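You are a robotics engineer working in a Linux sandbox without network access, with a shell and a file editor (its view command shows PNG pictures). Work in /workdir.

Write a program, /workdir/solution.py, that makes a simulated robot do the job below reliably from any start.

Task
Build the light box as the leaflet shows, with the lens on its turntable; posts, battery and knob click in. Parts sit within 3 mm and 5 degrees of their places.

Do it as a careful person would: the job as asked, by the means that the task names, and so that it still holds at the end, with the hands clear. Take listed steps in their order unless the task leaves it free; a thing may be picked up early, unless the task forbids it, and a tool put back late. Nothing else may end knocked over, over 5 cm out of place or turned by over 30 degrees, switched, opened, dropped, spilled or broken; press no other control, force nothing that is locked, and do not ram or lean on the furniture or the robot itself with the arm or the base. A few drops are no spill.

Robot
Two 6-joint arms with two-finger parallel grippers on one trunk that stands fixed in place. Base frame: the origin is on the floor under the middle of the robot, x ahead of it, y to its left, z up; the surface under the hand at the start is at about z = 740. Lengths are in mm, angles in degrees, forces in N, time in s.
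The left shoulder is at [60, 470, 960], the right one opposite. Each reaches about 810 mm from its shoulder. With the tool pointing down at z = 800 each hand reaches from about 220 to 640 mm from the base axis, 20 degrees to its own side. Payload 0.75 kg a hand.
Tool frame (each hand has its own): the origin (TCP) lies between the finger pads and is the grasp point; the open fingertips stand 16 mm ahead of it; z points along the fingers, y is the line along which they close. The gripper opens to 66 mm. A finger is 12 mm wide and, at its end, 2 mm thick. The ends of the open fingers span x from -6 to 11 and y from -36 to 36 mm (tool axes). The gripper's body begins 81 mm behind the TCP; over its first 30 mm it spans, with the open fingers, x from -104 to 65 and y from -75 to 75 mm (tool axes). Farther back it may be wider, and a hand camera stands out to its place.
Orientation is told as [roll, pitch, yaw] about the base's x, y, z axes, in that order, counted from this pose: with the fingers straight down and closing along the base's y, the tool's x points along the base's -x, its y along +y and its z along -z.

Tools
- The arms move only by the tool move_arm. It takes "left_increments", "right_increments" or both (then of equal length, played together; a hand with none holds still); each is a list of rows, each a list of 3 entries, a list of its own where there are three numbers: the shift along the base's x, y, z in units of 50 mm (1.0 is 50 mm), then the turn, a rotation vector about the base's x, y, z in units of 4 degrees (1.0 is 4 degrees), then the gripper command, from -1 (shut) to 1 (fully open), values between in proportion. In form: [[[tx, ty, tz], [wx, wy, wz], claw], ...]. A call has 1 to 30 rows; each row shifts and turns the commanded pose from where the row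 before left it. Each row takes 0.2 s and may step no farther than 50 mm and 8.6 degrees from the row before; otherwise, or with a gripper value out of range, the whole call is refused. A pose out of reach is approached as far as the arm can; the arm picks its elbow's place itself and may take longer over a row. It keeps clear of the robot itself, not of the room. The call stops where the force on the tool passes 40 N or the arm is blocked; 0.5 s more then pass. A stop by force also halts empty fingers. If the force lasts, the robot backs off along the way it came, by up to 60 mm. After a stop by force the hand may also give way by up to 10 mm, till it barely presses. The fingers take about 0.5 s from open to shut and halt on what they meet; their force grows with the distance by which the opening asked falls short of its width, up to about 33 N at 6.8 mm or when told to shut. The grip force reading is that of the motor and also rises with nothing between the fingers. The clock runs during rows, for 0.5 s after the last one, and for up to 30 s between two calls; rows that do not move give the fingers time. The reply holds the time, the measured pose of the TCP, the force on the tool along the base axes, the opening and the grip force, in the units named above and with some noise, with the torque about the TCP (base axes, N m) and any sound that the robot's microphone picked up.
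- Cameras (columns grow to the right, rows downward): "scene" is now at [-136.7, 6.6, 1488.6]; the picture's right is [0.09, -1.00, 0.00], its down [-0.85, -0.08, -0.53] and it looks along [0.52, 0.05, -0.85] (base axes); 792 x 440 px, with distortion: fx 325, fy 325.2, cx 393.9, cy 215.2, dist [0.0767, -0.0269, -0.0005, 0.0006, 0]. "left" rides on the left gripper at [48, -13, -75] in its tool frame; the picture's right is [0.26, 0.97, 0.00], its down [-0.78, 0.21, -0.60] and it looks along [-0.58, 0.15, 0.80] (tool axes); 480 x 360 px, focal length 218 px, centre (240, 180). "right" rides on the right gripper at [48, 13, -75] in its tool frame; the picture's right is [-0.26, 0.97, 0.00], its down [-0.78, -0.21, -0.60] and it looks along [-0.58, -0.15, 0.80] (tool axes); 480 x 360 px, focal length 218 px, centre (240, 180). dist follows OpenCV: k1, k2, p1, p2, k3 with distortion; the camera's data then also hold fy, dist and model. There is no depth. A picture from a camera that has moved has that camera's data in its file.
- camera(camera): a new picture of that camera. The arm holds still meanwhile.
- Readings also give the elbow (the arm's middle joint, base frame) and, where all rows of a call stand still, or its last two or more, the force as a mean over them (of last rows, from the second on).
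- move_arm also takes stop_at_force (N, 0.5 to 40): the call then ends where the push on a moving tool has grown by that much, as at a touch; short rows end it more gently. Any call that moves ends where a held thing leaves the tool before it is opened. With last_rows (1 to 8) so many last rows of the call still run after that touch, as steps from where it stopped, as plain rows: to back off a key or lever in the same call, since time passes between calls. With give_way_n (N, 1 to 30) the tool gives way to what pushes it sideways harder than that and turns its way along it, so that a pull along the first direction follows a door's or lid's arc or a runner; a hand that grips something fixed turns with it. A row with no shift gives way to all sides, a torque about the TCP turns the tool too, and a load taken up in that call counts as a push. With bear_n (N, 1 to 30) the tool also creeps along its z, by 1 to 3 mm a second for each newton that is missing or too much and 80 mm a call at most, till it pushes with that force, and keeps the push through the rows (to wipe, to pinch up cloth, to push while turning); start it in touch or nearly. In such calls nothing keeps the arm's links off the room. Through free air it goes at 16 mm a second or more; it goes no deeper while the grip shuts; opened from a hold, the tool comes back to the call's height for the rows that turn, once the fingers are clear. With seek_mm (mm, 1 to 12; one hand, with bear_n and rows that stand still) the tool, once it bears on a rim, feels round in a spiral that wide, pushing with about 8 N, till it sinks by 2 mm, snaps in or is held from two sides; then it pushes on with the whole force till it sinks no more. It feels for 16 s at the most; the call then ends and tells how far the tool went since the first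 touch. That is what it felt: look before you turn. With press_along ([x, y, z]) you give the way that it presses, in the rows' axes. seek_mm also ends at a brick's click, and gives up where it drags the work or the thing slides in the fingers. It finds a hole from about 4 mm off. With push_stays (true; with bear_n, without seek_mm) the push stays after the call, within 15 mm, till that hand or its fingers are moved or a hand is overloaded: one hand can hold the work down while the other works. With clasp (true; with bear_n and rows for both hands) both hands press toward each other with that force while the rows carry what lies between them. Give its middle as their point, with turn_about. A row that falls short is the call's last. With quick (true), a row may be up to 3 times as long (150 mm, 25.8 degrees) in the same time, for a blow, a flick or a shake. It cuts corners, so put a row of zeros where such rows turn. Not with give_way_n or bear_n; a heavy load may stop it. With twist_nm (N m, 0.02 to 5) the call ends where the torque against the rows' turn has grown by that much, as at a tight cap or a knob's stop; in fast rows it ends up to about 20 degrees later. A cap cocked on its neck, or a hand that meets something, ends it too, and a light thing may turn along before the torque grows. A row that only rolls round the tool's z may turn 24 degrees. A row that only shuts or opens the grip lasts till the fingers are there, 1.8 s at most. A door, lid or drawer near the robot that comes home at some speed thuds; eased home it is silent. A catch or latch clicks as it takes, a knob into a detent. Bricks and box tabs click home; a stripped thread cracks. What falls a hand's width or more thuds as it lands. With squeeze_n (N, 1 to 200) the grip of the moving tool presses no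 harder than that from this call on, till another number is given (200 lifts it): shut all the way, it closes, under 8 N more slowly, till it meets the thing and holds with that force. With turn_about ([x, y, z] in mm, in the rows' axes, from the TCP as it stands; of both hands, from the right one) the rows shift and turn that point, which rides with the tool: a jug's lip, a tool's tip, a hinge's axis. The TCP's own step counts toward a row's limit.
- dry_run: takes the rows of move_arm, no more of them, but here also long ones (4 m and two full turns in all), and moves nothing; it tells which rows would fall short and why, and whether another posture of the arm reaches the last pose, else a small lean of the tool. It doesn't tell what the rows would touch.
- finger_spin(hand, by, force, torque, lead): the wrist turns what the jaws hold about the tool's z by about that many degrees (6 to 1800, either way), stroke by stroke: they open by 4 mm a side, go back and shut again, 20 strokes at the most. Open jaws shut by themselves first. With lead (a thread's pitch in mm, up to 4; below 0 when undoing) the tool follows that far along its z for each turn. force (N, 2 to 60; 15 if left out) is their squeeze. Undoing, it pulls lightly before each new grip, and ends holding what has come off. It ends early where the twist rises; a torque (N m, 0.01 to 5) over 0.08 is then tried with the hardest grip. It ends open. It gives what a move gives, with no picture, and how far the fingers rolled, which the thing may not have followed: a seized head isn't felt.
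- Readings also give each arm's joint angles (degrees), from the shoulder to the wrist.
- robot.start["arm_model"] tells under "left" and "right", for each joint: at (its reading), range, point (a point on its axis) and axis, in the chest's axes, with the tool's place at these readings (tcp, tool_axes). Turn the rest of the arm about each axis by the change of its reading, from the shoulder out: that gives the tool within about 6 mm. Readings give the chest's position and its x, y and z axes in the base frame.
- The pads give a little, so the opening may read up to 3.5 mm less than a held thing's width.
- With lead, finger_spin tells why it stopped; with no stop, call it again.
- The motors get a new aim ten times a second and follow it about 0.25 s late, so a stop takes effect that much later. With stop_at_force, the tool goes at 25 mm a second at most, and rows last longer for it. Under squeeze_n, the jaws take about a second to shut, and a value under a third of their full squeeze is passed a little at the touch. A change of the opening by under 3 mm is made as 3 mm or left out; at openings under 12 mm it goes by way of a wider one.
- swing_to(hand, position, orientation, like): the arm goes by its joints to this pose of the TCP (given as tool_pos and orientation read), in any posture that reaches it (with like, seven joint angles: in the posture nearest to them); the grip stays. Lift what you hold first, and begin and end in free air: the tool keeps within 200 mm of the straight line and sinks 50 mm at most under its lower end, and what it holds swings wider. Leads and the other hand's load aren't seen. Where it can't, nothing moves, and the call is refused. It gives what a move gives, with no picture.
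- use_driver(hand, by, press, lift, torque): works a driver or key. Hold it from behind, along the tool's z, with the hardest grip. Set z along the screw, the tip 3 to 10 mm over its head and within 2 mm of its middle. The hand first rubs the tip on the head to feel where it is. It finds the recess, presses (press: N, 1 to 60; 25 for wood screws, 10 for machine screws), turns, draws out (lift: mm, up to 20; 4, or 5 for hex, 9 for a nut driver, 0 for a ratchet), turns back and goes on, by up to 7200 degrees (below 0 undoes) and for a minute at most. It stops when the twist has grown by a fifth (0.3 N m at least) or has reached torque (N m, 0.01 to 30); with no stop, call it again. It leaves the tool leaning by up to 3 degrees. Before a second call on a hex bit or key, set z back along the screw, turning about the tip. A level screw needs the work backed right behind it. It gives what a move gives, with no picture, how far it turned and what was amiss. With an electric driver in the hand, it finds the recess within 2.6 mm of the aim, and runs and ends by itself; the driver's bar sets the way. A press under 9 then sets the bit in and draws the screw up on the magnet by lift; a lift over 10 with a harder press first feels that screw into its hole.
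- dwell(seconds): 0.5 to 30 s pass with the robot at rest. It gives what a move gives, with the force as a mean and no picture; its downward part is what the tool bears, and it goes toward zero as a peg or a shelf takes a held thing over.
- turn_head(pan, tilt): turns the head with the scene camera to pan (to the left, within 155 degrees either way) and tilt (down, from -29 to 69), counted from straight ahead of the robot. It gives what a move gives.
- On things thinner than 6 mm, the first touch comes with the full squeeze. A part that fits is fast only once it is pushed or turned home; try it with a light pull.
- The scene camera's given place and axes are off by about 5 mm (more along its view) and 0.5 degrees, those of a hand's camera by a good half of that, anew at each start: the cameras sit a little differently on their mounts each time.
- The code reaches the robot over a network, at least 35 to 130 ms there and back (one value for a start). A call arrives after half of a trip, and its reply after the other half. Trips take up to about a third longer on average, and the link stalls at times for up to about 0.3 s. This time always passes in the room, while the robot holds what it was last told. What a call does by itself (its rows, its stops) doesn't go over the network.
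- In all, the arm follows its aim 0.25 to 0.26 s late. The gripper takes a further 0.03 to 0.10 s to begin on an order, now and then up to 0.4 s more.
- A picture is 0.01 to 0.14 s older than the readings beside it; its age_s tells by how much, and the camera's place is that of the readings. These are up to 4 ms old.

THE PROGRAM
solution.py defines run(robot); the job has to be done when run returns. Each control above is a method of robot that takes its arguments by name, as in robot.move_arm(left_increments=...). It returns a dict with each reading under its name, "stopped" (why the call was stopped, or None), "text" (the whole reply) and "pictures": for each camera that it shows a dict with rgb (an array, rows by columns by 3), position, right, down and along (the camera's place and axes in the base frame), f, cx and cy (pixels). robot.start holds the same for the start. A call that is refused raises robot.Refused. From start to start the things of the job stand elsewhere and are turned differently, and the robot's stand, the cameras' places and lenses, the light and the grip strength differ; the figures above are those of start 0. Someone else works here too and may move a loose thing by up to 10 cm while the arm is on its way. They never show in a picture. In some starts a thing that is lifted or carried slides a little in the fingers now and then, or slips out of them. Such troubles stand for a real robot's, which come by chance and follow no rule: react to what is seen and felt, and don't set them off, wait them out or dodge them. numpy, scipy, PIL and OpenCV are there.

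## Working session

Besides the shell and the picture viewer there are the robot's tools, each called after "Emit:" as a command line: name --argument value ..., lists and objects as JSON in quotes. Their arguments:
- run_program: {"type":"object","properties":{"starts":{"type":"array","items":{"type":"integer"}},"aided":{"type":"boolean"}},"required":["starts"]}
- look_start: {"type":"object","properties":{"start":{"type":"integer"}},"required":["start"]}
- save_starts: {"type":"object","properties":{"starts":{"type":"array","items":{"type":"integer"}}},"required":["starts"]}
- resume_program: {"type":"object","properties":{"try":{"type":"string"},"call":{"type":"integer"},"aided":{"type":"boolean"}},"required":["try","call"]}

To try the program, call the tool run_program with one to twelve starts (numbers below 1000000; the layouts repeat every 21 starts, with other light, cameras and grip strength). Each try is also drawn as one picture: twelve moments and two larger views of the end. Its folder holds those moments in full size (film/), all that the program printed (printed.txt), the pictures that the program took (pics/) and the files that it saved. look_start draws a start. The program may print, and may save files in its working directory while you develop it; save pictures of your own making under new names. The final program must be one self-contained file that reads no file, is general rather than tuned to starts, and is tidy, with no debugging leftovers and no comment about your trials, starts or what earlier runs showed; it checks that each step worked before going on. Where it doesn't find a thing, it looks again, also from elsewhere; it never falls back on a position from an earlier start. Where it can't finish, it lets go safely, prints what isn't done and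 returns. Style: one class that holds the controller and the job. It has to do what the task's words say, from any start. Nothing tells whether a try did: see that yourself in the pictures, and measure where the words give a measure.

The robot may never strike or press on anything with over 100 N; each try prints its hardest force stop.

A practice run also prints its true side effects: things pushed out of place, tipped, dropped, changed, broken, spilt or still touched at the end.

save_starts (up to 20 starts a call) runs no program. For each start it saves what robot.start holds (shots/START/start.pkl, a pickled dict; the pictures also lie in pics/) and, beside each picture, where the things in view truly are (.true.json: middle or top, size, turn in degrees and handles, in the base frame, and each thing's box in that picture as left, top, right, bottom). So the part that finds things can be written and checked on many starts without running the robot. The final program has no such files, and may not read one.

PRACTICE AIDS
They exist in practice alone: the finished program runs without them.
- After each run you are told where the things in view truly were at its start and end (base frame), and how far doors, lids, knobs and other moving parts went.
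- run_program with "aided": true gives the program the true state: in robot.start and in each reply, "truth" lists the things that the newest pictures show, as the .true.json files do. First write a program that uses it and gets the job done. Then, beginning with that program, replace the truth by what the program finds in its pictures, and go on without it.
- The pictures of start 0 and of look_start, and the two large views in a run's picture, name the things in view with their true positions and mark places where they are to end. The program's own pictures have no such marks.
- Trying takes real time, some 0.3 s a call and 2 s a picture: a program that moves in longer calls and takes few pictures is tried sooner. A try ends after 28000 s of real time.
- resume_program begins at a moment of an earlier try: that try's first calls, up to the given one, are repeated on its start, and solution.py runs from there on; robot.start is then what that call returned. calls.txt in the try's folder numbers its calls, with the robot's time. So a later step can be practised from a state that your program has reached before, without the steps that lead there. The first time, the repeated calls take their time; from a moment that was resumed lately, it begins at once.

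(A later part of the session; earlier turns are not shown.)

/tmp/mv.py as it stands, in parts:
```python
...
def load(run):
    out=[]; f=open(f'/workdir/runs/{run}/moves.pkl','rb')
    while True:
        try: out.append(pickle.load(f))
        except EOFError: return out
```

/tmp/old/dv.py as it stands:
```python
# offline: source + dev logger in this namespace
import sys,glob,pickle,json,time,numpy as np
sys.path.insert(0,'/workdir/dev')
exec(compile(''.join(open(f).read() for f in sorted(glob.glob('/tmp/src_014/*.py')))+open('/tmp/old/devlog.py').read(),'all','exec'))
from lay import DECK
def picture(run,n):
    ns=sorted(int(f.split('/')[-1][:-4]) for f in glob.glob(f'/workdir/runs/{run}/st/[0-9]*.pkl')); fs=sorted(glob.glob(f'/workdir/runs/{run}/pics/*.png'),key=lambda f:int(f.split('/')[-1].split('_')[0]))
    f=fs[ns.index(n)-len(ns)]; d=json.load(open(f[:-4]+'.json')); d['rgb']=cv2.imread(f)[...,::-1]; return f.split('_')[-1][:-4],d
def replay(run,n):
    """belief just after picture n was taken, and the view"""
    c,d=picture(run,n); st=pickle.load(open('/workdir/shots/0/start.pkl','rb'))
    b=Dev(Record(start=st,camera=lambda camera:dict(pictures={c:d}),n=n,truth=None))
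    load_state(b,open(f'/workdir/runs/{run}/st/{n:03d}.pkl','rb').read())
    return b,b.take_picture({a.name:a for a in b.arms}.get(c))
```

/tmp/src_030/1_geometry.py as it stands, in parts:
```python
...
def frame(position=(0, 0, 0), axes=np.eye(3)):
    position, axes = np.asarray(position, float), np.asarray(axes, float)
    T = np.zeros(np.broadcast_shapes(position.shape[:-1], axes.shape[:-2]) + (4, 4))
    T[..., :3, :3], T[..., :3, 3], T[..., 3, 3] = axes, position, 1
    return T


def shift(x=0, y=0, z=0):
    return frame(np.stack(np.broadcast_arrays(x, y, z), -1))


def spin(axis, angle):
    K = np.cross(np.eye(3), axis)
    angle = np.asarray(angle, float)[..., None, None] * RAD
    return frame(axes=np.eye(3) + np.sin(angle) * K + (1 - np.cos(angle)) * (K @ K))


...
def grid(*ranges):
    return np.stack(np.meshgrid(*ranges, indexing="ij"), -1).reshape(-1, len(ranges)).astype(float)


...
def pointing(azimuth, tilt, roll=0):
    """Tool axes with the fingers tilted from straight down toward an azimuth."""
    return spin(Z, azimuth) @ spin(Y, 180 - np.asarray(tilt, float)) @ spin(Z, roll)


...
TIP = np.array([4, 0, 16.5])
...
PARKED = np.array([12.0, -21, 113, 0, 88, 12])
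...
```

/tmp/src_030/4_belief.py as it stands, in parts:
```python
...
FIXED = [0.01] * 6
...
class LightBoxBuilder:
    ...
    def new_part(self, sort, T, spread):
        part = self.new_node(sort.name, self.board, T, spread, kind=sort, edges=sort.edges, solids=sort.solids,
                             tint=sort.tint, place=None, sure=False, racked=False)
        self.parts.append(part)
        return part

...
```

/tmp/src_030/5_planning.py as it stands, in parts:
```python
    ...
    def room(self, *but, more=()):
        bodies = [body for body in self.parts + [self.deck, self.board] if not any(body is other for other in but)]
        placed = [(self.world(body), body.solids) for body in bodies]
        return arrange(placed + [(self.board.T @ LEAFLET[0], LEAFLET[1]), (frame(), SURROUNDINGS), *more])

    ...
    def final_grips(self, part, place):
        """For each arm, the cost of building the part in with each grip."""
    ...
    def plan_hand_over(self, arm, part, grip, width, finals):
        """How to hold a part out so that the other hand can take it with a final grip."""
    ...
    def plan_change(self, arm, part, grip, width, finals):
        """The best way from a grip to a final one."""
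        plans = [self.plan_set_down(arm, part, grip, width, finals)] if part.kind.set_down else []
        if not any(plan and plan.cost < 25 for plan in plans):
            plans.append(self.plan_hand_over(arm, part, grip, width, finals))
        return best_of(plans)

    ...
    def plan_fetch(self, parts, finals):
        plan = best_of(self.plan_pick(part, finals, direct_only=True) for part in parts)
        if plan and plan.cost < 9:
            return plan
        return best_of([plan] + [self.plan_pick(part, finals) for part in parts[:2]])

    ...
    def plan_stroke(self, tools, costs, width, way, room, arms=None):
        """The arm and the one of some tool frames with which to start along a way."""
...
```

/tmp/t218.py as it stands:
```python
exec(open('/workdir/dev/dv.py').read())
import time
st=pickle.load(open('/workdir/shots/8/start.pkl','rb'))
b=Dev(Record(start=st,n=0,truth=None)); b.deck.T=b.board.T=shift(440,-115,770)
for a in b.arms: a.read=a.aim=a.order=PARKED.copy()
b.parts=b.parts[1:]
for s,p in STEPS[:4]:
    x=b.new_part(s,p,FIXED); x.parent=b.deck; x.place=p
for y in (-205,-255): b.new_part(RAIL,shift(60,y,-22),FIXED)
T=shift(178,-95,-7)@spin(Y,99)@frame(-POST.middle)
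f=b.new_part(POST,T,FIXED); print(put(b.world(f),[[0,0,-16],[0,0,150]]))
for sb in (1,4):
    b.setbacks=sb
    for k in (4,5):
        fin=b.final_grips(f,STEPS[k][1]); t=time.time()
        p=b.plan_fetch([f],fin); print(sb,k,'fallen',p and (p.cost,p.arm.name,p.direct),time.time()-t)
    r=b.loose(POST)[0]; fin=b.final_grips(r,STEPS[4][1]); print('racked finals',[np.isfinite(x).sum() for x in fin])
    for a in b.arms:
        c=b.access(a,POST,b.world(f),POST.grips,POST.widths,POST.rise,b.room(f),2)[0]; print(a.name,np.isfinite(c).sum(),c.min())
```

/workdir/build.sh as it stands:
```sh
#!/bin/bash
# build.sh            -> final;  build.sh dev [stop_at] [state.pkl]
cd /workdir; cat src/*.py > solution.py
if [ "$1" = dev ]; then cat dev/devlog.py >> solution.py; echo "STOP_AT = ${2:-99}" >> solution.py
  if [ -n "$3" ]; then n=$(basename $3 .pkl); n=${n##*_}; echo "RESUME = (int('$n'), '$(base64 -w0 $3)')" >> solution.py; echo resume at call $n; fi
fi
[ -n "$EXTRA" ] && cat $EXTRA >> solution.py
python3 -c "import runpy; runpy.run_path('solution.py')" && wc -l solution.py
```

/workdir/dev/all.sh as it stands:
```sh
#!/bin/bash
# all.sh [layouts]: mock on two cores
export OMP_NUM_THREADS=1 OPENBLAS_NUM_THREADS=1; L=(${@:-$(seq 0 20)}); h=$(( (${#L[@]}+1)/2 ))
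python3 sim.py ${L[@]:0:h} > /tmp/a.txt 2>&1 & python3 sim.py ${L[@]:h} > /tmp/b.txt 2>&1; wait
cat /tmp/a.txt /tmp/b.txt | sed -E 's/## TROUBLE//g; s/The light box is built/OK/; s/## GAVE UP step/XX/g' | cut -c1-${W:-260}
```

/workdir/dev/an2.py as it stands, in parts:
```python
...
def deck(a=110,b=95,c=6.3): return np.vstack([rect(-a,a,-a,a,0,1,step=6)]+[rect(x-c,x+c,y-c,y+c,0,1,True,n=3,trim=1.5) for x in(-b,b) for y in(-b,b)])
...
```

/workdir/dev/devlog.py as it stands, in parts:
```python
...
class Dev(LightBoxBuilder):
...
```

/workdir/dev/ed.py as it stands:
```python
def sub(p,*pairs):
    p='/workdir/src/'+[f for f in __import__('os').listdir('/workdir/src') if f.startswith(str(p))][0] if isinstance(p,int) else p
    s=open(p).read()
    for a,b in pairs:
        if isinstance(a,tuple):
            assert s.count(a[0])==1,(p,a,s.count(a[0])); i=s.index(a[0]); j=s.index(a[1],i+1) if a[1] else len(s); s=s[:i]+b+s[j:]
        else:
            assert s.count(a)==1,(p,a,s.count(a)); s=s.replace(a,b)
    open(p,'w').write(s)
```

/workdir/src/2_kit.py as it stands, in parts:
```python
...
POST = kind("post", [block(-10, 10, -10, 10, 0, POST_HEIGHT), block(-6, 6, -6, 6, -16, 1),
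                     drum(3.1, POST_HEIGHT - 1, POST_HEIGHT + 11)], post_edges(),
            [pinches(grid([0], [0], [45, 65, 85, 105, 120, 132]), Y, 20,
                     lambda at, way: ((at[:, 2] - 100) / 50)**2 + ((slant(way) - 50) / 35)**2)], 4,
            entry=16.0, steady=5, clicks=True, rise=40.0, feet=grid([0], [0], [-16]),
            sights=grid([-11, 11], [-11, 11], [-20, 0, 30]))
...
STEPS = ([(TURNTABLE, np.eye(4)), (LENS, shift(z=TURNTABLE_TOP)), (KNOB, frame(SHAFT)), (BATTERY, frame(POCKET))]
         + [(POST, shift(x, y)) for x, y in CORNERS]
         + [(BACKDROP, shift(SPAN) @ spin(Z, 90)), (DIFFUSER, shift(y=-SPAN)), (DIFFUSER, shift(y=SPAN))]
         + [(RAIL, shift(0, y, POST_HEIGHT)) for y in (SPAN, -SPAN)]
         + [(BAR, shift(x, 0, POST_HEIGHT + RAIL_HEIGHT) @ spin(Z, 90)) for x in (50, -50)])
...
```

```bash
cat > /tmp/tyaw.py <<'E'
exec(open('/workdir/dev/dv.py').read())
import time
st=pickle.load(open('/workdir/shots/7/start.pkl','rb'))
for bx,by in ((540,-15),(540,-65),(490,35),(490,-115)):
  b=Dev(Record(start=st,n=0,truth=None)); b.board.T=shift(bx,by,770)
  for a in b.arms: a.read=a.aim=a.order=PARKED.copy()
  b.parts=[]
  for s,p in STEPS:
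    x=b.new_part(s,p,FIXED); x.parent=b.deck; x.place=p
  out=[]
  for dx,dy,yaw in ((-70,0,-8),(-70,0,0),(-55,-8,8),(-50,-10,14),(-45,-15,20),(-45,-15,28)):
    b.deck.T=shift(bx+dx,by+dy,770)@spin(Z,yaw)
    aside=np.interp(yaw,[8,28],[-70,-15])
    choices, ahead = grid([23, 35], np.arange(30, 61, 7.5), np.arange(-90, 91, 30)), b.deck.T[:3, 0]
    tools = b.deck.T @ shift(-120, aside, -10) @ pointing(*choices.T) @ frame(-TIP)
    plan = b.plan_stroke(tools, np.zeros(len(tools)), 0, 24 * ahead, b.room(), b.arms[1:])
    out.append((yaw,plan and round(float(plan.cost),1)))
  print(bx,by,out)
E
cd /workdir/dev; OMP_NUM_THREADS=1 python3 /tmp/tyaw.py 2>&1 | tail; sed -n '/def plan_stroke/,/def viewpoint/p' ../src/5_planning.py; cat /tmp/e31.txt
```

```text
540 -15 [(-8, 2.3), (0, 2.6), (8, 3.9), (14, 6.5), (20, 7.5), (28, 4.2)]
540 -65 [(-8, 2.6), (0, 3.3), (8, 6.0), (14, 9.4), (20, 5.8), (28, 3.5)]
490 35 [(-8, 3.0), (0, 4.0), (8, 4.5), (14, 3.7), (20, 6.0), (28, 7.9)]
490 -115 [(-8, None), (0, 8.6), (8, 6.6), (14, 9.1), (20, 6.1), (28, 3.9)]
    def plan_stroke(self, tools, costs, width, way, room, arms=None):
        """The arm and the one of some tool frames with which to start along a way."""
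        plans = []
        for arm in arms or self.arms:
            totals = costs + self.reach_cost(arm, tools, 20) + self.reach_cost(arm, frame(way) @ tools, 20)
            totals += norm(self.solve(arm, tools)[..., 3::2]) / 150
            best, cost = cheapest(totals, lambda k: self.crowding(arm, tools[k], np.full(len(k), width), 20, room))
            plans += [] if best is None else [Record(cost=cost, arm=arm, tool=tools[best])]
        return best_of(plans)

    def plan_touch(self, point, gap, way, wish):
        """How to bring the fingertips to a point and on along a way, the fingers pointing about as wished."""
        choices = grid(np.arange(-90, 91, 15), np.arange(0, 46, 7.5), [-90, -45, 0, 45, 90])
        tools = frame(point) @ pointing(*choices.T) @ frame(-TIP)
        plan = self.plan_stroke(tools, 10 * norm(tools[:, :3, 2] - wish)**2, gap, way, self.room())
        if plan is None:
            raise RuntimeError("no hand can push there")
        return plan

    def viewpoint(self, arm, points, others=None, unlike=(), nearest=130, slope=45, margin=20):
211: backdrop 545,4,838 diffuser 462,-101,838 turntable 452,-8,782 lens 451,-7,817 rail 440,86,922 bar 499,-3,929 rail 462,-103,922 bar 401,-14,929 post 557,-91,838 post 535,98,838 post 369,-113,838 post 346,75,838 battery 504,-135,788 knob 456,-142,779
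214: backdrop 553,42,838 diffuser 463,-57,838 diffuser 455,133,838 turntable 459,38,782 lens 459,37,817 rail 461,-58,922 bar 508,39,929 rail 455,132,922 bar 408,36,929 post 557,-54,838 post 551,136,838 post 367,-60,838 post 361,130,838 battery 501,-94,788 knob 452,-97,779
216: backdrop 552,-114,838 diffuser 455,-20,838 diffuser 461,-210,838 turntable 458,-116,782 lens 458,-115,817 rail 459,-210,922 bar 407,-114,929 rail 456,-20,922 bar 506,-114,929 post 555,-209,838 post 551,-19,838 post 361,-22,838 post 365,-212,838
217: backdrop 614,6,838 diffuser 526,108,838 diffuser 511,-81,838 turntable 518,14,782 lens 521,18,817 rail 526,108,922 bar 570,12,929 rail 512,-81,922 bar 469,15,929 post 607,-88,838 post 430,115,838 post 417,-75,838 post 620,102,838 battery 546,-122,788 knob 497,-120,779
219: backdrop 562,-46,838 diffuser 466,48,838 diffuser 469,-142,838 turntable 467,-48,782 lens 467,-47,817 rail 467,48,922 bar 418,-46,929 rail 469,-142,922 bar 518,-45,929 post 564,-142,838 post 562,48,838 post 372,46,838 post 374,-144,838 battery 506,-180,788 knob 457,-182,779
221: backdrop 555,-64,838 diffuser 459,28,838 diffuser 462,-162,838 turntable 460,-66,782 lens 461,-66,817 rail 458,29,922 bar 410,-68,929 rail 461,-161,922 bar 510,-65,929 post 556,-160,838 post 364,27,838 post 366,-163,838 post 554,30,838 battery 499,-199,788 knob 450,-200,779
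223: backdrop 551,-66,838 diffuser 455,28,838 diffuser 457,-162,838 turntable 455,-67,782 lens 455,-67,817 rail 453,28,922 bar 405,-69,929 rail 457,-162,922 bar 505,-66,929 post 552,-160,838 post 359,27,838 post 362,-163,838 post 549,30,838 battery 495,-199,788 knob 446,-201,779
225: backdrop 550,-65,838 diffuser 459,-162,838 diffuser 454,28,838 turntable 456,-66,782 lens 457,-67,817 rail 453,29,922 bar 407,-68,929 rail 459,-162,922 bar 507,-64,929 post 554,-159,838 post 358,25,838 post 364,-164,838 post 548,31,838 battery 497,-198,788 knob 448,-201,779
228: backdrop 536,-15,838 diffuser 441,81,838 diffuser 441,-110,838 turntable 440,-14,782 lens 440,-14,817 rail 442,80,922 bar 490,-13,929 rail 439,-110,922 bar 390,-16,929 post 535,-110,838 post 536,80,838 post 345,-109,838 post 346,81,838 battery 477,-148,788 knob 428,-148,779
229: backdrop 600,-56,838 diffuser 490,24,838 diffuser 522,-163,838 turntable 506,-70,782 lens 508,-71,817 rail 522,-163,922 bar 556,-61,929 rail 491,24,922 bar 457,-76,929 post 616,-149,838 post 397,8,838 post 428,-180,838 post 585,39,838
230: backdrop 551,-163,838 diffuser 454,-72,838 diffuser 460,-262,838 turntable 456,-166,782 lens 455,-166,817 rail 460,-260,922 bar 506,-164,929 rail 454,-70,922 bar 406,-167,929 post 554,-258,838 post 548,-69,838 post 364,-264,838 post 358,-74,838 battery 497,-298,788
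```

```bash
cd /workdir/dev; sed -i 's/grid(\[23, 35\]/grid([11, 23, 35, 47]/; s/np.zeros(len(tools))/np.abs(choices[:, 0] - 29) \/ 3/; s/(490,35),(490,-115))/(490,35),(490,-115),(490,-165))/; s/round(float(plan.cost),1)/(round(float(plan.cost),1),int(choices[[np.allclose(t,plan.tool) for t in tools].index(True),0]))/' /tmp/tyaw.py; OMP_NUM_THREADS=1 python3 /tmp/tyaw.py 2>&1 | tail
cat >> /tmp/t218.py <<'E'
b.setbacks=1
p=b.plan_fetch([f],[POST.costs]*2); print('any',p and (p.cost,p.arm.name))
fin=b.final_grips(f,STEPS[4][1]); print([np.isfinite(x).sum() for x in fin])
arm,g,w=p.arm,p.grip,p.width
for i in range(3):
    c=b.plan_change(arm,f,g,w,fin); print('change',c and c.cost)
    if c: break
    c=b.plan_hand_over(arm,f,g,w,[POST.costs]*2); print('any change',c and c.cost)
    arm,g,w=c.taker,c.grip,c.width
E
OMP_NUM_THREADS=1 python3 /tmp/t218.py 2>&1 | tail -14
```

```text
540 -15 [(-8, (4.3, 23)), (0, (4.6, 23)), (8, (5.9, 23)), (14, (8.4, 11)), (20, (8.8, 47)), (28, (6.2, 35))]
540 -65 [(-8, (4.6, 23)), (0, (5.3, 23)), (8, (8.0, 23)), (14, (9.6, 47)), (20, (7.8, 35)), (28, (5.5, 35))]
490 35 [(-8, (5.0, 35)), (0, (6.0, 23)), (8, (6.5, 23)), (14, (5.7, 23)), (20, (8.0, 23)), (28, (9.0, 47))]
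490 -115 [(-8, (15.5, 47)), (0, (10.6, 35)), (8, (8.6, 23)), (14, (9.5, 47)), (20, (8.1, 35)), (28, (5.9, 35))]
490 -165 [(-8, None), (0, (12.3, 35)), (8, (10.0, 47)), (14, (8.3, 35)), (20, (6.3, 35)), (28, (5.0, 35))]
1 5 fallen (np.float64(9.331372229274615), 'right', False) 0.9183108806610107
racked finals [np.int64(0), np.int64(123)]
left 0 inf
right 28 0.5463722297538941
4 4 fallen None 0.07229447364807129
4 5 fallen (np.float64(10.357840874743884), 'right', False) 0.7548460960388184
racked finals [np.int64(0), np.int64(123)]
left 0 inf
right 28 0.5463722297538941
any (np.float64(4.874961388192494), 'right')
[np.int64(0), np.int64(123)]
change None
any change 0.9540855689977277
change 3.295370609153582
```

```bash
cd /workdir/dev; python3 - <<'E'
from ed import sub
sub(7,
('''            choices, ahead = grid([23, 35], np.arange(30, 61, 7.5), np.arange(-90, 91, 30)), self.deck.T[:3, 0]
''','''            choices, ahead = grid([11, 23, 35, 47], np.arange(30, 61, 7.5), np.arange(-90, 91, 30)), self.deck.T[:3, 0]
'''),
('''self.plan_stroke(tools, np.zeros(len(tools)), 0, 24 * ahead, self.room(), self.arms[1:])''',
'''self.plan_stroke(tools, np.abs(choices[:, 0] - 29) / 3, 0, 24 * ahead, self.room(), self.arms[1:])'''))
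E
cd /workdir; ./build.sh dev; cd dev; OMP_NUM_THREADS=1 W=210 ./all.sh 7 10; cd ..; ./build.sh; awk 'length>120' solution.py; diff /tmp/solution_030.py solution.py; cp solution.py /tmp/solution_032.py; cp -r src /tmp/src_032
```

```text
2523 solution.py
7 t966 calls446 pics161 cpu34 |0 2r |1~~~ 1r |2 R 1**l 8S 2r |3 14S 4r |4 1r |5 1l |6 1l |7 1l |8 10l18 |9 7Hr |10 1l |11 10Hl |12 2r |13 8r |14 2r~~  OK.
10 t923 calls427 pics154 cpu32 |0 1r |1~~~ 0r |2 R 1*l 8S 2r |3 3r |4 1r |5 1l |6 1l |7 1l |8 10Hr |9 6Hr |10 2l |11 7r |12 2r |13 4r |14 2r~~  OK.
2367 solution.py
386,387c386,388
<     `precision`. Unless a `convincing` share of its edges is met it may have been moved, a doubt that lasts for
<     `patience` setbacks. Its `sights` are watched from as near as `nearest`, at about a `slope`."""
---
>     `precision`; it stands by itself from `steady` mm short of the bottom. Unless a `convincing` share of its edges is
>     met it may have been moved, a doubt that lasts for `patience` setbacks. Its `sights` are watched from as near as
>     `nearest`, at about a `slope`."""
398c399,400
<                     convincing=0, patience=1, sights=circle(solids[0, 3] + 2, 2)[:, :3], nearest=120, slope=45)
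---
>                     steady=max(traits["entry"] - 5, 3), convincing=0, patience=1,
>                     sights=circle(solids[0, 3] + 2, 2)[:, :3], nearest=120, slope=45)
474c476
<             entry=16.0, clicks=True, rise=40.0, feet=grid([0], [0], [-16]),
---
>             entry=16.0, steady=5, clicks=True, rise=40.0, feet=grid([0], [0], [-16]),
2039c2041
<         end of its near side that is pushed, so the end away from the racks is preferred."""
---
>         end of its near side that is pushed: the end away from the racks, or nearer the middle once it has turned."""
2043,2046c2045,2048
<             way, ahead = np.sign(untwist(inv(self.board.T) @ self.deck.T)[5] - 10), self.deck.T[:3, 0]
<             choices = grid([-23 * way, -35 * way], np.arange(30, 61, 7.5), np.arange(-90, 91, 30))
<             tools = self.deck.T @ shift(-120, 70 * way, -10) @ pointing(*choices.T) @ frame(-TIP)
<             plan = self.plan_stroke(tools, np.zeros(len(tools)), 0, 24 * ahead, self.room(), [self.arms[int(way < 0)]])
---
>             aside = np.interp(untwist(inv(self.board.T) @ self.deck.T)[5], [8, 28], [-70, -15])
>             choices, ahead = grid([11, 23, 35, 47], np.arange(30, 61, 7.5), np.arange(-90, 91, 30)), self.deck.T[:3, 0]
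>             tools = self.deck.T @ shift(-120, aside, -10) @ pointing(*choices.T) @ frame(-TIP)
>             plan = self.plan_stroke(tools, np.abs(choices[:, 0] - 29) / 3, 0, 24 * ahead, self.room(), self.arms[1:])
2052c2054
<             self.deck.T = self.deck.T @ twist(gone * np.array([0.75, 0.3 * way, 0, 0, 0, -0.28 * way]))
---
>             self.deck.T = self.deck.T @ twist(gone * np.array([0.75, aside / 230, 0, 0, 0, -aside / 250]))
2140c2142
<         return seen and aside < sort.play + 3 * (sort.entry > 0) and self.height(part, place) < max(sort.entry - 5, 3)
---
>         return seen and aside < sort.play + 3 * (sort.entry > 0) and self.height(part, place) < sort.steady
2280d2281
<                 finals = self.final_grips(parts[0], place)
2282c2283,2287
<                 if plan := self.plan_fetch(strays, finals) or self.plan_fetch(racked, finals):
---
>                 finals = self.final_grips((strays + racked)[0], place)
>                 plan = self.plan_fetch(strays, finals)
>                 if not (plan or sort.set_down):
>                     plan = self.plan_fetch(strays, [sort.costs] * 2) or self.plan_fetch(racked, finals)
>                 if plan:
2323c2328,2329
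<         lying, sides, seen = [part for part in self.parts if part.place is not None and not part.fast], [], False
---
>         built, sides, seen = [part for part in self.parts if part.place is not None], [], False
>         posts, lying = [part for part in built if part.kind is POST], [part for part in built if not part.fast]
2328,2329c2334,2335
<             view = self.inspect(points, *lying, sides=sides, nearest=240)
<             seen = seen | (np.array(view.met if view else [0] * len(lying)) > 0)
---
>             view = self.inspect(points, *posts, *lying, sides=sides, nearest=240)
>             seen = seen | (np.array(view.met[len(posts):] if view else [0] * len(lying)) > 0)
2334,2335c2340,2341
<                 view = self.inspect(self.outline(part), part, nearest=part.kind.nearest)
<                 if view and view.met[0] and astray(part):
---
>                 view = self.inspect(self.outline(part), *posts, part, nearest=part.kind.nearest)
>                 if view and view.met[-1] and astray(part):
```

Emit:
run_program --starts '[238,239,240,241,242,243,244,245,246,247,248,249]' --aided false

```text
start 238: the program ran to its end; ended at 1624 s after 987 calls; force stops 0; side effects: none; picture: runs/032_start238/film.png
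truly, at the start (base frame, mm): backdrop panel middle [600.0, 185.0, 819.0], turned 0.0 degrees; diffuser panel middle [600.0, 245.0, 819.0], turned 0.0 degrees; diffuser panel middle [600.0, 305.0, 819.0], turned 0.0 degrees; turntable middle [403.0, -263.0, 760.0], turned 62.0 degrees; red ringed lens middle [410.0, -361.0, 771.0], turned 75.0 degrees; top rail middle [600.0, -220.0, 759.0], turned -90.0 degrees; light bar middle [600.0, -325.0, 754.0], turned 0.0 degrees; top rail middle [616.0, -270.0, 759.0], turned 99.0 degrees; light bar middle [600.0, -380.0, 754.0], turned 0.0 degrees; grooved post middle [435.0, 150.0, 833.0], turned -90.0 degrees; grooved post middle [435.0, 210.0, 833.0], turned -90.0 degrees; grooved post middle [435.0, 270.0, 833.0], turned -90.0 degrees; grooved post middle [435.0, 330.0, 833.0], turned -90.0 degrees; lamp battery middle [694.0, -160.0, 761.0], turned 137.0 degrees; dimmer knob middle [704.0, 151.0, 757.0], turned -156.0 degrees; light box deck middle [540.0, -38.0, 764.0], turned -90.0 degrees
truly, at the end (base frame, mm): backdrop panel middle [600.0, -3.0, 838.0], turned -80.0 degrees; diffuser panel middle [489.0, 75.0, 838.0], turned 10.0 degrees; diffuser panel middle [522.0, -112.0, 838.0], turned -170.0 degrees; turntable middle [505.0, -19.0, 782.0], turned 24.0 degrees; red ringed lens middle [506.0, -18.0, 817.0], turned 159.0 degrees; top rail middle [489.0, 74.0, 922.0], turned -80.0 degrees; light bar middle [556.0, -10.0, 929.0], turned 100.0 degrees; top rail middle [521.0, -113.0, 922.0], turned 100.0 degrees; light bar middle [456.0, -28.0, 929.0], turned 99.0 degrees; grooved post middle [615.0, -96.0, 838.0], turned -82.0 degrees; grooved post middle [396.0, 58.0, 838.0], turned 8.0 degrees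; grooved post middle [428.0, -129.0, 838.0], turned -80.0 degrees; grooved post middle [583.0, 91.0, 838.0], turned 9.0 degrees
Trouble: the lens is not home.
Trouble: the backdrop does not go in.
Trouble: the light bar is not home.
The light box is built.

start 239: the program ran to its end; ended at 1102 s after 666 calls; force stops 0; side effects: none; picture: runs/032_start239/film.png
truly, at the start (base frame, mm): backdrop panel middle [500.0, 85.0, 819.0], turned 0.0 degrees; diffuser panel middle [500.0, 145.0, 819.0], turned 0.0 degrees; diffuser panel middle [500.0, 205.0, 819.0], turned 0.0 degrees; turntable middle [302.0, -333.0, 760.0], turned -37.0 degrees; red ringed lens middle [344.0, -479.0, 771.0], turned 72.0 degrees; top rail middle [500.0, -320.0, 759.0], turned -90.0 degrees; light bar middle [500.0, -425.0, 754.0], turned 0.0 degrees; top rail middle [500.0, -370.0, 759.0], turned -90.0 degrees; light bar middle [512.0, -483.0, 754.0], turned -1.0 degrees; grooved post middle [335.0, 50.0, 833.0], turned -90.0 degrees; grooved post middle [335.0, 110.0, 833.0], turned -90.0 degrees; grooved post middle [335.0, 170.0, 833.0], turned -90.0 degrees; grooved post middle [335.0, 230.0, 833.0], turned -90.0 degrees; lamp battery middle [585.0, -155.0, 761.0], turned -106.0 degrees; light box work board middle [460.0, -115.0, 759.0], turned -90.0 degrees; light box deck middle [440.0, -138.0, 764.0], turned -90.0 degrees
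truly, at the end (base frame, mm): backdrop panel middle [536.0, -114.0, 838.0], turned -90.0 degrees; diffuser panel middle [440.0, -20.0, 838.0], turned 0.0 degrees; diffuser panel middle [440.0, -209.0, 838.0], turned -180.0 degrees; turntable middle [440.0, -115.0, 782.0], turned -23.0 degrees; red ringed lens middle [439.0, -115.0, 817.0], turned 118.0 degrees; top rail middle [439.0, -20.0, 922.0], turned 90.0 degrees; light bar middle [389.0, -114.0, 929.0], turned 90.0 degrees; top rail middle [440.0, -210.0, 922.0], turned -90.0 degrees; light bar middle [490.0, -114.0, 929.0], turned 90.0 degrees; grooved post middle [535.0, -210.0, 838.0], turned -180.0 degrees; grooved post middle [535.0, -20.0, 838.0], turned 180.0 degrees; grooved post middle [345.0, -210.0, 838.0], turned -91.0 degrees; grooved post middle [345.0, -20.0, 838.0], turned -180.0 degrees; lamp battery middle [477.0, -248.0, 788.0], turned -90.0 degrees; dimmer knob middle [428.0, -249.0, 779.0], turned -27.0 degrees; red plug middle [550.0, 400.0, 746.0], turned -90.0 degrees
The light box is built.

start 240: the program ran to its end; ended at 1713 s after 981 calls; force stops 0; side effects: none; picture: runs/032_start240/film.png
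truly, at the start (base frame, mm): backdrop panel middle [550.0, 135.0, 819.0], turned 0.0 degrees; diffuser panel middle [550.0, 195.0, 819.0], turned 0.0 degrees; diffuser panel middle [550.0, 255.0, 819.0], turned 0.0 degrees; turntable middle [313.0, -208.0, 756.0], turned -89.0 degrees; red ringed lens middle [385.0, -350.0, 771.0], turned 0.0 degrees; top rail middle [550.0, -270.0, 759.0], turned -90.0 degrees; light bar middle [550.0, -375.0, 754.0], turned 0.0 degrees; top rail middle [550.0, -320.0, 759.0], turned -90.0 degrees; light bar middle [486.0, -480.0, 754.0], turned -33.0 degrees; grooved post middle [385.0, 100.0, 833.0], turned -90.0 degrees; grooved post middle [385.0, 160.0, 833.0], turned -90.0 degrees; grooved post middle [385.0, 220.0, 833.0], turned -90.0 degrees; grooved post middle [385.0, 280.0, 833.0], turned -90.0 degrees; lamp battery middle [567.0, 90.0, 761.0], turned 178.0 degrees; dimmer knob middle [669.0, 191.0, 757.0], turned 117.0 degrees; light box deck middle [490.0, -87.0, 764.0], turned -90.0 degrees
truly, at the end (base frame, mm): backdrop panel middle [551.0, -38.0, 838.0], turned -77.0 degrees; diffuser panel middle [479.0, -153.0, 838.0], turned -167.0 degrees; diffuser panel middle [437.0, 33.0, 838.0], turned 13.0 degrees; turntable middle [459.0, -59.0, 782.0], turned 148.0 degrees; red ringed lens middle [458.0, -60.0, 817.0], turned 43.0 degrees; top rail middle [439.0, 33.0, 922.0], turned -77.0 degrees; light bar middle [412.0, -69.0, 929.0], turned 103.0 degrees; top rail middle [481.0, -151.0, 922.0], turned -77.0 degrees; light bar middle [509.0, -48.0, 929.0], turned -78.0 degrees; grooved post middle [573.0, -131.0, 838.0], turned -167.0 degrees; grooved post middle [530.0, 54.0, 838.0], turned -167.0 degrees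; grooved post middle [345.0, 12.0, 838.0], turned -167.0 degrees; grooved post middle [387.0, -173.0, 838.0], turned -77.0 degrees; blue plug middle [599.0, 410.0, 746.0], turned -90.0 degrees; red plug middle [599.0, 450.0, 746.0], turned -90.0 degrees; white plug middle [600.0, -530.0, 745.0], turned -90.0 degrees
Trouble: the lens is not home.
Trouble: the post does not go in.
The light box is built.

start 241: the program ran to its end; ended at 1162 s after 683 calls; force stops 0; side effects: none; picture: runs/032_start241/film.png
truly, at the start (base frame, mm): backdrop panel middle [600.0, 135.0, 819.0], turned 0.0 degrees; diffuser panel middle [600.0, 195.0, 819.0], turned 0.0 degrees; diffuser panel middle [600.0, 255.0, 819.0], turned 0.0 degrees; turntable middle [401.0, -441.0, 760.0], turned 155.0 degrees; red ringed lens middle [447.0, -341.0, 771.0], turned 150.0 degrees; top rail middle [600.0, -270.0, 759.0], turned -90.0 degrees; light bar middle [600.0, -375.0, 754.0], turned 0.0 degrees; top rail middle [600.0, -320.0, 759.0], turned -90.0 degrees; light bar middle [600.0, -430.0, 754.0], turned 0.0 degrees; grooved post middle [435.0, 100.0, 833.0], turned -90.0 degrees; grooved post middle [435.0, 160.0, 833.0], turned -90.0 degrees; grooved post middle [435.0, 220.0, 833.0], turned -90.0 degrees; grooved post middle [435.0, 280.0, 833.0], turned -90.0 degrees; lamp battery middle [709.0, -167.0, 761.0], turned -156.0 degrees; light box deck middle [540.0, -87.0, 764.0], turned -90.0 degrees; light box work board middle [560.0, -65.0, 759.0], turned -90.0 degrees
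truly, at the end (base frame, mm): backdrop panel middle [599.0, -54.0, 838.0], turned -80.0 degrees; diffuser panel middle [488.0, 26.0, 838.0], turned 10.0 degrees; diffuser panel middle [520.0, -163.0, 838.0], turned -170.0 degrees; turntable middle [505.0, -69.0, 782.0], turned -94.0 degrees; red ringed lens middle [505.0, -68.0, 817.0], turned -171.0 degrees; top rail middle [489.0, 25.0, 922.0], turned -80.0 degrees; light bar middle [554.0, -60.0, 929.0], turned 100.0 degrees; top rail middle [521.0, -162.0, 922.0], turned -81.0 degrees; light bar middle [456.0, -77.0, 929.0], turned 100.0 degrees; grooved post middle [614.0, -147.0, 838.0], turned -172.0 degrees; grooved post middle [396.0, 9.0, 838.0], turned -171.0 degrees; grooved post middle [427.0, -178.0, 838.0], turned -81.0 degrees; grooved post middle [583.0, 41.0, 838.0], turned 9.0 degrees
The light box is built.

start 242: the program ran to its end; ended at 1195 s after 708 calls; force stops 0; side effects: none; picture: runs/032_start242/film.png
truly, at the start (base frame, mm): backdrop panel middle [550.0, 135.0, 819.0], turned 0.0 degrees; diffuser panel middle [550.0, 195.0, 819.0], turned 0.0 degrees; diffuser panel middle [550.0, 255.0, 819.0], turned 0.0 degrees; turntable middle [323.0, -245.0, 758.0], turned 173.0 degrees; red ringed lens middle [385.0, -365.0, 771.0], turned -90.0 degrees; top rail middle [550.0, -270.0, 759.0], turned -90.0 degrees; light bar middle [550.0, -375.0, 754.0], turned 0.0 degrees; top rail middle [550.0, -320.0, 759.0], turned -90.0 degrees; light bar middle [550.0, -430.0, 754.0], turned 0.0 degrees; grooved post middle [385.0, 100.0, 833.0], turned -90.0 degrees; grooved post middle [385.0, 160.0, 833.0], turned -90.0 degrees; grooved post middle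 [385.0, 220.0, 833.0], turned -90.0 degrees; grooved post middle [385.0, 280.0, 833.0], turned -90.0 degrees; lamp battery middle [645.0, -129.0, 761.0], turned 6.0 degrees; dimmer knob middle [707.0, -302.0, 749.0], turned -64.0 degrees; light box deck middle [490.0, -88.0, 764.0], turned -90.0 degrees
truly, at the end (base frame, mm): backdrop panel middle [552.0, -64.0, 838.0], turned -89.0 degrees; diffuser panel middle [455.0, 28.0, 838.0], turned 1.0 degrees; diffuser panel middle [459.0, -161.0, 838.0], turned -179.0 degrees; turntable middle [456.0, -66.0, 782.0], turned 23.0 degrees; red ringed lens middle [456.0, -65.0, 817.0], turned -56.0 degrees; top rail middle [455.0, 28.0, 922.0], turned -89.0 degrees; light bar middle [407.0, -67.0, 929.0], turned 91.0 degrees; top rail middle [458.0, -161.0, 922.0], turned -89.0 degrees; light bar middle [506.0, -65.0, 929.0], turned -90.0 degrees; grooved post middle [553.0, -160.0, 838.0], turned -179.0 degrees; grooved post middle [359.0, 27.0, 838.0], turned -179.0 degrees; grooved post middle [363.0, -163.0, 838.0], turned -88.0 degrees; grooved post middle [549.0, 30.0, 838.0], turned 1.0 degrees; lamp battery middle [495.0, -199.0, 788.0], turned -89.0 degrees; dimmer knob middle [446.0, -201.0, 779.0], turned -3.0 degrees; blue plug middle [600.0, 410.0, 746.0], turned -90.0 degrees
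Trouble: the lens has slipped out.
Trouble: the diffuser did not come up.
The light box is built.

start 243: the program ran to its end; ended at 1071 s after 647 calls; force stops 0; side effects: none; picture: runs/032_start243/film.png
truly, at the start (base frame, mm): backdrop panel middle [500.0, 85.0, 819.0], turned 0.0 degrees; diffuser panel middle [500.0, 145.0, 819.0], turned 0.0 degrees; diffuser panel middle [500.0, 205.0, 819.0], turned 0.0 degrees; turntable middle [289.0, -334.0, 760.0], turned -42.0 degrees; red ringed lens middle [332.0, -493.0, 771.0], turned -64.0 degrees; top rail middle [500.0, -320.0, 759.0], turned -90.0 degrees; light bar middle [500.0, -425.0, 754.0], turned 0.0 degrees; top rail middle [505.0, -536.0, 751.0], turned 96.0 degrees; light bar middle [500.0, -480.0, 754.0], turned 0.0 degrees; grooved post middle [335.0, 50.0, 833.0], turned -90.0 degrees; grooved post middle [335.0, 110.0, 833.0], turned -90.0 degrees; grooved post middle [335.0, 170.0, 833.0], turned -90.0 degrees; grooved post middle [335.0, 230.0, 833.0], turned -90.0 degrees; lamp battery middle [620.0, -145.0, 761.0], turned -108.0 degrees; dimmer knob middle [630.0, -249.0, 757.0], turned -101.0 degrees; light box deck middle [440.0, -138.0, 764.0], turned -90.0 degrees
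truly, at the end (base frame, mm): backdrop panel middle [534.0, -117.0, 838.0], turned -90.0 degrees; diffuser panel middle [439.0, -210.0, 838.0], turned -180.0 degrees; diffuser panel middle [438.0, -21.0, 838.0], turned 0.0 degrees; turntable middle [439.0, -115.0, 782.0], turned -28.0 degrees; red ringed lens middle [439.0, -115.0, 817.0], turned -12.0 degrees; top rail middle [439.0, -21.0, 922.0], turned -90.0 degrees; light bar middle [389.0, -115.0, 929.0], turned 90.0 degrees; top rail middle [440.0, -211.0, 922.0], turned 90.0 degrees; light bar middle [490.0, -115.0, 929.0], turned 90.0 degrees; grooved post middle [534.0, -211.0, 838.0], turned 179.0 degrees; grooved post middle [533.0, -21.0, 838.0], turned 179.0 degrees; grooved post middle [344.0, -211.0, 838.0], turned 179.0 degrees; grooved post middle [343.0, -21.0, 838.0], turned 179.0 degrees; red plug middle [550.0, 400.0, 746.0], turned -90.0 degrees; blue plug middle [550.0, 360.0, 746.0], turned -90.0 degrees; white plug middle [550.0, -580.0, 745.0], turned -90.0 degrees
Trouble: the lens is not home.
The light box is built.

start 244: the program ran to its end; ended at 1287 s after 728 calls; force stops 0; side effects: none; picture: runs/032_start244/film.png
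truly, at the start (base frame, mm): backdrop panel middle [550.0, 135.0, 819.0], turned 0.0 degrees; diffuser panel middle [550.0, 195.0, 819.0], turned 0.0 degrees; diffuser panel middle [550.0, 255.0, 819.0], turned 0.0 degrees; turntable middle [321.0, -216.0, 757.0], turned -98.0 degrees; red ringed lens middle [385.0, -365.0, 771.0], turned -90.0 degrees; top rail middle [550.0, -270.0, 759.0], turned -90.0 degrees; light bar middle [550.0, -375.0, 754.0], turned 0.0 degrees; top rail middle [550.0, -320.0, 759.0], turned -90.0 degrees; light bar middle [411.0, -461.0, 754.0], turned 7.0 degrees; grooved post middle [385.0, 100.0, 833.0], turned -90.0 degrees; grooved post middle [385.0, 160.0, 833.0], turned -90.0 degrees; grooved post middle [385.0, 220.0, 833.0], turned -90.0 degrees; grooved post middle [385.0, 280.0, 833.0], turned -90.0 degrees; lamp battery middle [654.0, 37.0, 761.0], turned -87.0 degrees; dimmer knob middle [560.0, 89.0, 757.0], turned -167.0 degrees; light box deck middle [490.0, -87.0, 764.0], turned -90.0 degrees
truly, at the end (base frame, mm): backdrop panel middle [549.0, -41.0, 838.0], turned -80.0 degrees; diffuser panel middle [473.0, -151.0, 838.0], turned -170.0 degrees; diffuser panel middle [439.0, 36.0, 838.0], turned 10.0 degrees; turntable middle [456.0, -56.0, 782.0], turned 118.0 degrees; red ringed lens middle [455.0, -57.0, 817.0], turned -49.0 degrees; top rail middle [438.0, 36.0, 922.0], turned -80.0 degrees; light bar middle [505.0, -49.0, 929.0], turned -80.0 degrees; top rail middle [472.0, -151.0, 922.0], turned -80.0 degrees; light bar middle [406.0, -66.0, 929.0], turned 100.0 degrees; grooved post middle [566.0, -133.0, 838.0], turned -170.0 degrees; grooved post middle [345.0, 20.0, 838.0], turned -170.0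 degrees; grooved post middle [379.0, -167.0, 838.0], turned -79.0 degrees; grooved post middle [532.0, 54.0, 838.0], turned 10.0 degrees; blue plug middle [599.0, 410.0, 746.0], turned -90.0 degrees; red plug middle [599.0, 450.0, 746.0], turned -90.0 degrees; white plug middle [600.0, -530.0, 745.0], turned -90.0 degrees
Trouble: the turntable is not where it was.
Trouble: the lens is not home.
The light box is built.

start 245: the program ran to its end; ended at 1615 s after 948 calls; force stops 0; side effects: none; picture: runs/032_start245/film.png
truly, at the start (base frame, mm): backdrop panel middle [600.0, 185.0, 819.0], turned 0.0 degrees; diffuser panel middle [600.0, 245.0, 819.0], turned 0.0 degrees; diffuser panel middle [600.0, 305.0, 819.0], turned 0.0 degrees; turntable middle [364.0, -23.0, 756.0], turned 64.0 degrees; red ringed lens middle [435.0, -315.0, 771.0], turned -90.0 degrees; top rail middle [600.0, -220.0, 759.0], turned -90.0 degrees; light bar middle [600.0, -325.0, 754.0], turned 0.0 degrees; top rail middle [627.0, -278.0, 759.0], turned -84.0 degrees; light bar middle [600.0, -380.0, 754.0], turned 0.0 degrees; grooved post middle [435.0, 150.0, 833.0], turned -90.0 degrees; grooved post middle [435.0, 210.0, 833.0], turned -90.0 degrees; grooved post middle [435.0, 270.0, 833.0], turned -90.0 degrees; grooved post middle [435.0, 330.0, 833.0], turned -90.0 degrees; lamp battery middle [690.0, 90.0, 761.0], turned 173.0 degrees; dimmer knob middle [623.0, 122.0, 757.0], turned -112.0 degrees; light box deck middle [540.0, -37.0, 764.0], turned -90.0 degrees
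truly, at the end (base frame, mm): backdrop panel middle [592.0, -11.0, 838.0], turned -84.0 degrees; diffuser panel middle [487.0, 75.0, 838.0], turned 6.0 degrees; diffuser panel middle [507.0, -115.0, 838.0], turned -174.0 degrees; turntable middle [497.0, -20.0, 782.0], turned 113.0 degrees; red ringed lens middle [497.0, -20.0, 817.0], turned -74.0 degrees; top rail middle [506.0, -114.0, 922.0], turned -85.0 degrees; light bar middle [546.0, -16.0, 929.0], turned 95.0 degrees; top rail middle [487.0, 75.0, 922.0], turned 95.0 degrees; light bar middle [447.0, -24.0, 929.0], turned 96.0 degrees; grooved post middle [601.0, -105.0, 838.0], turned -85.0 degrees; grooved post middle [393.0, 65.0, 838.0], turned -175.0 degrees; grooved post middle [412.0, -124.0, 838.0], turned -85.0 degrees; grooved post middle [582.0, 84.0, 838.0], turned 5.0 degrees; lamp battery middle [547.0, -148.0, 788.0], turned -84.0 degrees
Trouble: the lens is not home.
Trouble: the light bar is not home.
Trouble: the light bar is not home.
The light box is built.

start 246: the program ran to its end; ended at 1406 s after 848 calls; force stops 0; side effects: none; picture: runs/032_start246/film.png
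truly, at the start (base frame, mm): backdrop panel middle [550.0, 135.0, 819.0], turned 0.0 degrees; diffuser panel middle [550.0, 195.0, 819.0], turned 0.0 degrees; diffuser panel middle [550.0, 255.0, 819.0], turned 0.0 degrees; turntable middle [317.0, -107.0, 757.0], turned -163.0 degrees; red ringed lens middle [381.0, -452.0, 771.0], turned 173.0 degrees; top rail middle [550.0, -270.0, 759.0], turned -90.0 degrees; light bar middle [550.0, -375.0, 754.0], turned 0.0 degrees; top rail middle [550.0, -320.0, 759.0], turned -90.0 degrees; light bar middle [550.0, -430.0, 754.0], turned 0.0 degrees; grooved post middle [385.0, 100.0, 833.0], turned -90.0 degrees; grooved post middle [385.0, 160.0, 833.0], turned -90.0 degrees; grooved post middle [385.0, 220.0, 833.0], turned -90.0 degrees; grooved post middle [385.0, 280.0, 833.0], turned -90.0 degrees; lamp battery middle [658.0, -195.0, 761.0], turned 122.0 degrees; dimmer knob middle [625.0, 81.0, 757.0], turned -180.0 degrees; light box deck middle [490.0, -87.0, 764.0], turned -90.0 degrees
truly, at the end (base frame, mm): backdrop panel middle [558.0, -66.0, 838.0], turned -88.0 degrees; diffuser panel middle [461.0, 28.0, 838.0], turned 2.0 degrees; diffuser panel middle [466.0, -162.0, 838.0], turned -179.0 degrees; turntable middle [463.0, -68.0, 782.0], turned 122.0 degrees; red ringed lens middle [463.0, -66.0, 817.0], turned -142.0 degrees; top rail middle [465.0, -162.0, 922.0], turned -89.0 degrees; light bar middle [413.0, -67.0, 929.0], turned 91.0 degrees; top rail middle [460.0, 27.0, 922.0], turned -89.0 degrees; light bar middle [511.0, -66.0, 929.0], turned -89.0 degrees; grooved post middle [561.0, -160.0, 838.0], turned 180.0 degrees; grooved post middle [366.0, 25.0, 838.0], turned -89.0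 degrees; grooved post middle [371.0, -165.0, 838.0], turned -89.0 degrees; lamp battery middle [504.0, -199.0, 788.0], turned -89.0 degrees; blue plug middle [599.0, 410.0, 746.0], turned -90.0 degrees; red plug middle [599.0, 450.0, 746.0], turned -90.0 degrees; white plug middle [600.0, -530.0, 745.0], turned -90.0 degrees
Trouble: the lens is not home.
Trouble: the light bar is not home.
Trouble: the light bar is not home.
Trouble: the fingers met something on their way to the light bar.
Trouble: the light bar is not home.
The light box is built.

start 247: the program ran to its end; ended at 1569 s after 886 calls; force stops 0; side effects: none; picture: runs/032_start247/film.png
truly, at the start (base frame, mm): backdrop panel middle [600.0, 185.0, 819.0], turned 0.0 degrees; diffuser panel middle [600.0, 245.0, 819.0], turned 0.0 degrees; diffuser panel middle [600.0, 305.0, 819.0], turned 0.0 degrees; turntable middle [362.0, -71.0, 756.0], turned -167.0 degrees; red ringed lens middle [417.0, -325.0, 771.0], turned 118.0 degrees; top rail middle [600.0, -220.0, 759.0], turned -90.0 degrees; light bar middle [600.0, -325.0, 754.0], turned 0.0 degrees; top rail middle [600.0, -270.0, 759.0], turned -90.0 degrees; light bar middle [642.0, -402.0, 754.0], turned -23.0 degrees; grooved post middle [435.0, 150.0, 833.0], turned -90.0 degrees; grooved post middle [435.0, 210.0, 833.0], turned -90.0 degrees; grooved post middle [435.0, 270.0, 833.0], turned -90.0 degrees; grooved post middle [435.0, 330.0, 833.0], turned -90.0 degrees; lamp battery middle [697.0, -132.0, 761.0], turned 90.0 degrees; dimmer knob middle [687.0, 92.0, 757.0], turned -148.0 degrees; yellow plug middle [639.0, -551.0, 747.0], turned -90.0 degrees
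truly, at the end (base frame, mm): backdrop panel middle [592.0, -6.0, 838.0], turned -82.0 degrees; diffuser panel middle [509.0, -114.0, 838.0], turned -172.0 degrees; turntable middle [497.0, -19.0, 782.0], turned -117.0 degrees; red ringed lens middle [497.0, -19.0, 817.0], turned -175.0 degrees; top rail middle [509.0, -114.0, 922.0], turned -82.0 degrees; light bar middle [547.0, -13.0, 929.0], turned 97.0 degrees; top rail middle [485.0, 74.0, 922.0], turned -82.0 degrees; light bar middle [448.0, -26.0, 929.0], turned 98.0 degrees; grooved post middle [604.0, -101.0, 838.0], turned 5.0 degrees; grooved post middle [391.0, 62.0, 838.0], turned -173.0 degrees; grooved post middle [416.0, -126.0, 838.0], turned -82.0 degrees
Trouble: the light bar is not home.
Trouble: the light bar is not home.
Not done: fitting the turntable, fitting the lens, fitting the rail, fitting the rail, sliding the deck back.

start 248: the program ran to its end; ended at 1062 s after 652 calls; force stops 0; side effects: none; picture: runs/032_start248/film.png
truly, at the start (base frame, mm): backdrop panel middle [500.0, 35.0, 819.0], turned 0.0 degrees; diffuser panel middle [500.0, 95.0, 819.0], turned 0.0 degrees; diffuser panel middle [500.0, 155.0, 819.0], turned 0.0 degrees; turntable middle [335.0, -380.0, 760.0], turned -90.0 degrees; red ringed lens middle [335.0, -465.0, 771.0], turned -90.0 degrees; top rail middle [500.0, -370.0, 759.0], turned -90.0 degrees; light bar middle [500.0, -475.0, 754.0], turned 0.0 degrees; top rail middle [500.0, -420.0, 759.0], turned -90.0 degrees; light bar middle [363.0, -559.0, 754.0], turned 172.0 degrees; grooved post middle [335.0, 0.0, 833.0], turned -90.0 degrees; grooved post middle [335.0, 60.0, 833.0], turned -90.0 degrees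; grooved post middle [335.0, 120.0, 833.0], turned -90.0 degrees; grooved post middle [335.0, 180.0, 833.0], turned -90.0 degrees; lamp battery middle [594.0, -276.0, 761.0], turned 13.0 degrees; dimmer knob middle [544.0, -12.0, 757.0], turned -97.0 degrees; light box work board middle [460.0, -165.0, 759.0], turned -90.0 degrees
truly, at the end (base frame, mm): backdrop panel middle [535.0, -165.0, 838.0], turned 90.0 degrees; diffuser panel middle [441.0, -261.0, 838.0], turned 180.0 degrees; diffuser panel middle [440.0, -70.0, 838.0], turned 0.0 degrees; turntable middle [440.0, -164.0, 782.0], turned -59.0 degrees; red ringed lens middle [439.0, -166.0, 817.0], turned -45.0 degrees; top rail middle [440.0, -259.0, 922.0], turned -90.0 degrees; light bar middle [490.0, -163.0, 929.0], turned 90.0 degrees; top rail middle [440.0, -69.0, 922.0], turned -90.0 degrees; light bar middle [390.0, -162.0, 929.0], turned -90.0 degrees; grooved post middle [535.0, -260.0, 838.0], turned 0.0 degrees; grooved post middle [535.0, -70.0, 838.0], turned 178.0 degrees; grooved post middle [345.0, -260.0, 838.0], turned 91.0 degrees; grooved post middle [345.0, -70.0, 838.0], turned 180.0 degrees; lamp battery middle [477.0, -298.0, 788.0], turned -90.0 degrees; red plug middle [550.0, 350.0, 746.0], turned -90.0 degrees; blue plug middle [550.0, 310.0, 746.0], turned -90.0 degrees
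Trouble: the lens is not home.
Trouble: the post is not home.
The light box is built.

start 249: the program ran to its end; ended at 1395 s after 754 calls; force stops 0; side effects: none; picture: runs/032_start249/film.png
truly, at the start (base frame, mm): backdrop panel middle [500.0, 185.0, 819.0], turned 0.0 degrees; diffuser panel middle [500.0, 245.0, 819.0], turned 0.0 degrees; diffuser panel middle [500.0, 305.0, 819.0], turned 0.0 degrees; turntable middle [287.0, -282.0, 760.0], turned -45.0 degrees; red ringed lens middle [331.0, -386.0, 771.0], turned 41.0 degrees; top rail middle [500.0, -220.0, 759.0], turned -90.0 degrees; light bar middle [500.0, -325.0, 754.0], turned 0.0 degrees; top rail middle [500.0, -270.0, 759.0], turned -90.0 degrees; light bar middle [551.0, -376.0, 754.0], turned -2.0 degrees; grooved post middle [335.0, 150.0, 833.0], turned -90.0 degrees; grooved post middle [335.0, 210.0, 833.0], turned -90.0 degrees; grooved post middle [335.0, 270.0, 833.0], turned -90.0 degrees; grooved post middle [335.0, 330.0, 833.0], turned -90.0 degrees; lamp battery middle [606.0, 125.0, 761.0], turned -107.0 degrees; dimmer knob middle [580.0, -21.0, 757.0], turned 165.0 degrees; light box deck middle [440.0, -38.0, 764.0], turned -90.0 degrees
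truly, at the end (base frame, mm): backdrop panel middle [536.0, -16.0, 838.0], turned -90.0 degrees; diffuser panel middle [441.0, 81.0, 838.0], turned 0.0 degrees; diffuser panel middle [441.0, -110.0, 838.0], turned 180.0 degrees; turntable middle [440.0, -15.0, 782.0], turned 33.0 degrees; red ringed lens middle [440.0, -15.0, 817.0], turned 11.0 degrees; top rail middle [525.0, -206.0, 757.0], turned -179.0 degrees; light bar middle [500.0, -325.0, 754.0], turned 0.0 degrees; top rail middle [441.0, 80.0, 922.0], turned -90.0 degrees; light bar middle [551.0, -376.0, 754.0], turned -2.0 degrees; grooved post middle [535.0, -110.0, 838.0], turned 179.0 degrees; grooved post middle [535.0, 80.0, 838.0], turned -180.0 degrees; grooved post middle [345.0, -110.0, 838.0], turned 89.0 degrees; grooved post middle [345.0, 80.0, 838.0], turned 179.0 degrees; lamp battery middle [477.0, -148.0, 788.0], turned -89.0 degrees; dimmer knob middle [428.0, -149.0, 779.0], turned 105.0 degrees; blue plug middle [550.0, 460.0, 746.0], turned -90.0 degrees
Trouble: the right arm was stopped: stopped in row 6 (right hand): the held thing left the tool; the commanded pose is now the measured one.
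Trouble: the rail can't be brought to its place.
Trouble: the rail is not where it was.
Trouble: the rail is not where it was.
Trouble: the rail is not where it was.
Trouble: the rail is not where it was.
Trouble: the rail can't be brought to its place.
Trouble: the fingers did not close on the rail.
Trouble: the fingers did not close on the rail.
Trouble: the rail is not to be found.
Not done: fitting the rail, fitting the light bar, fitting the light bar.
```

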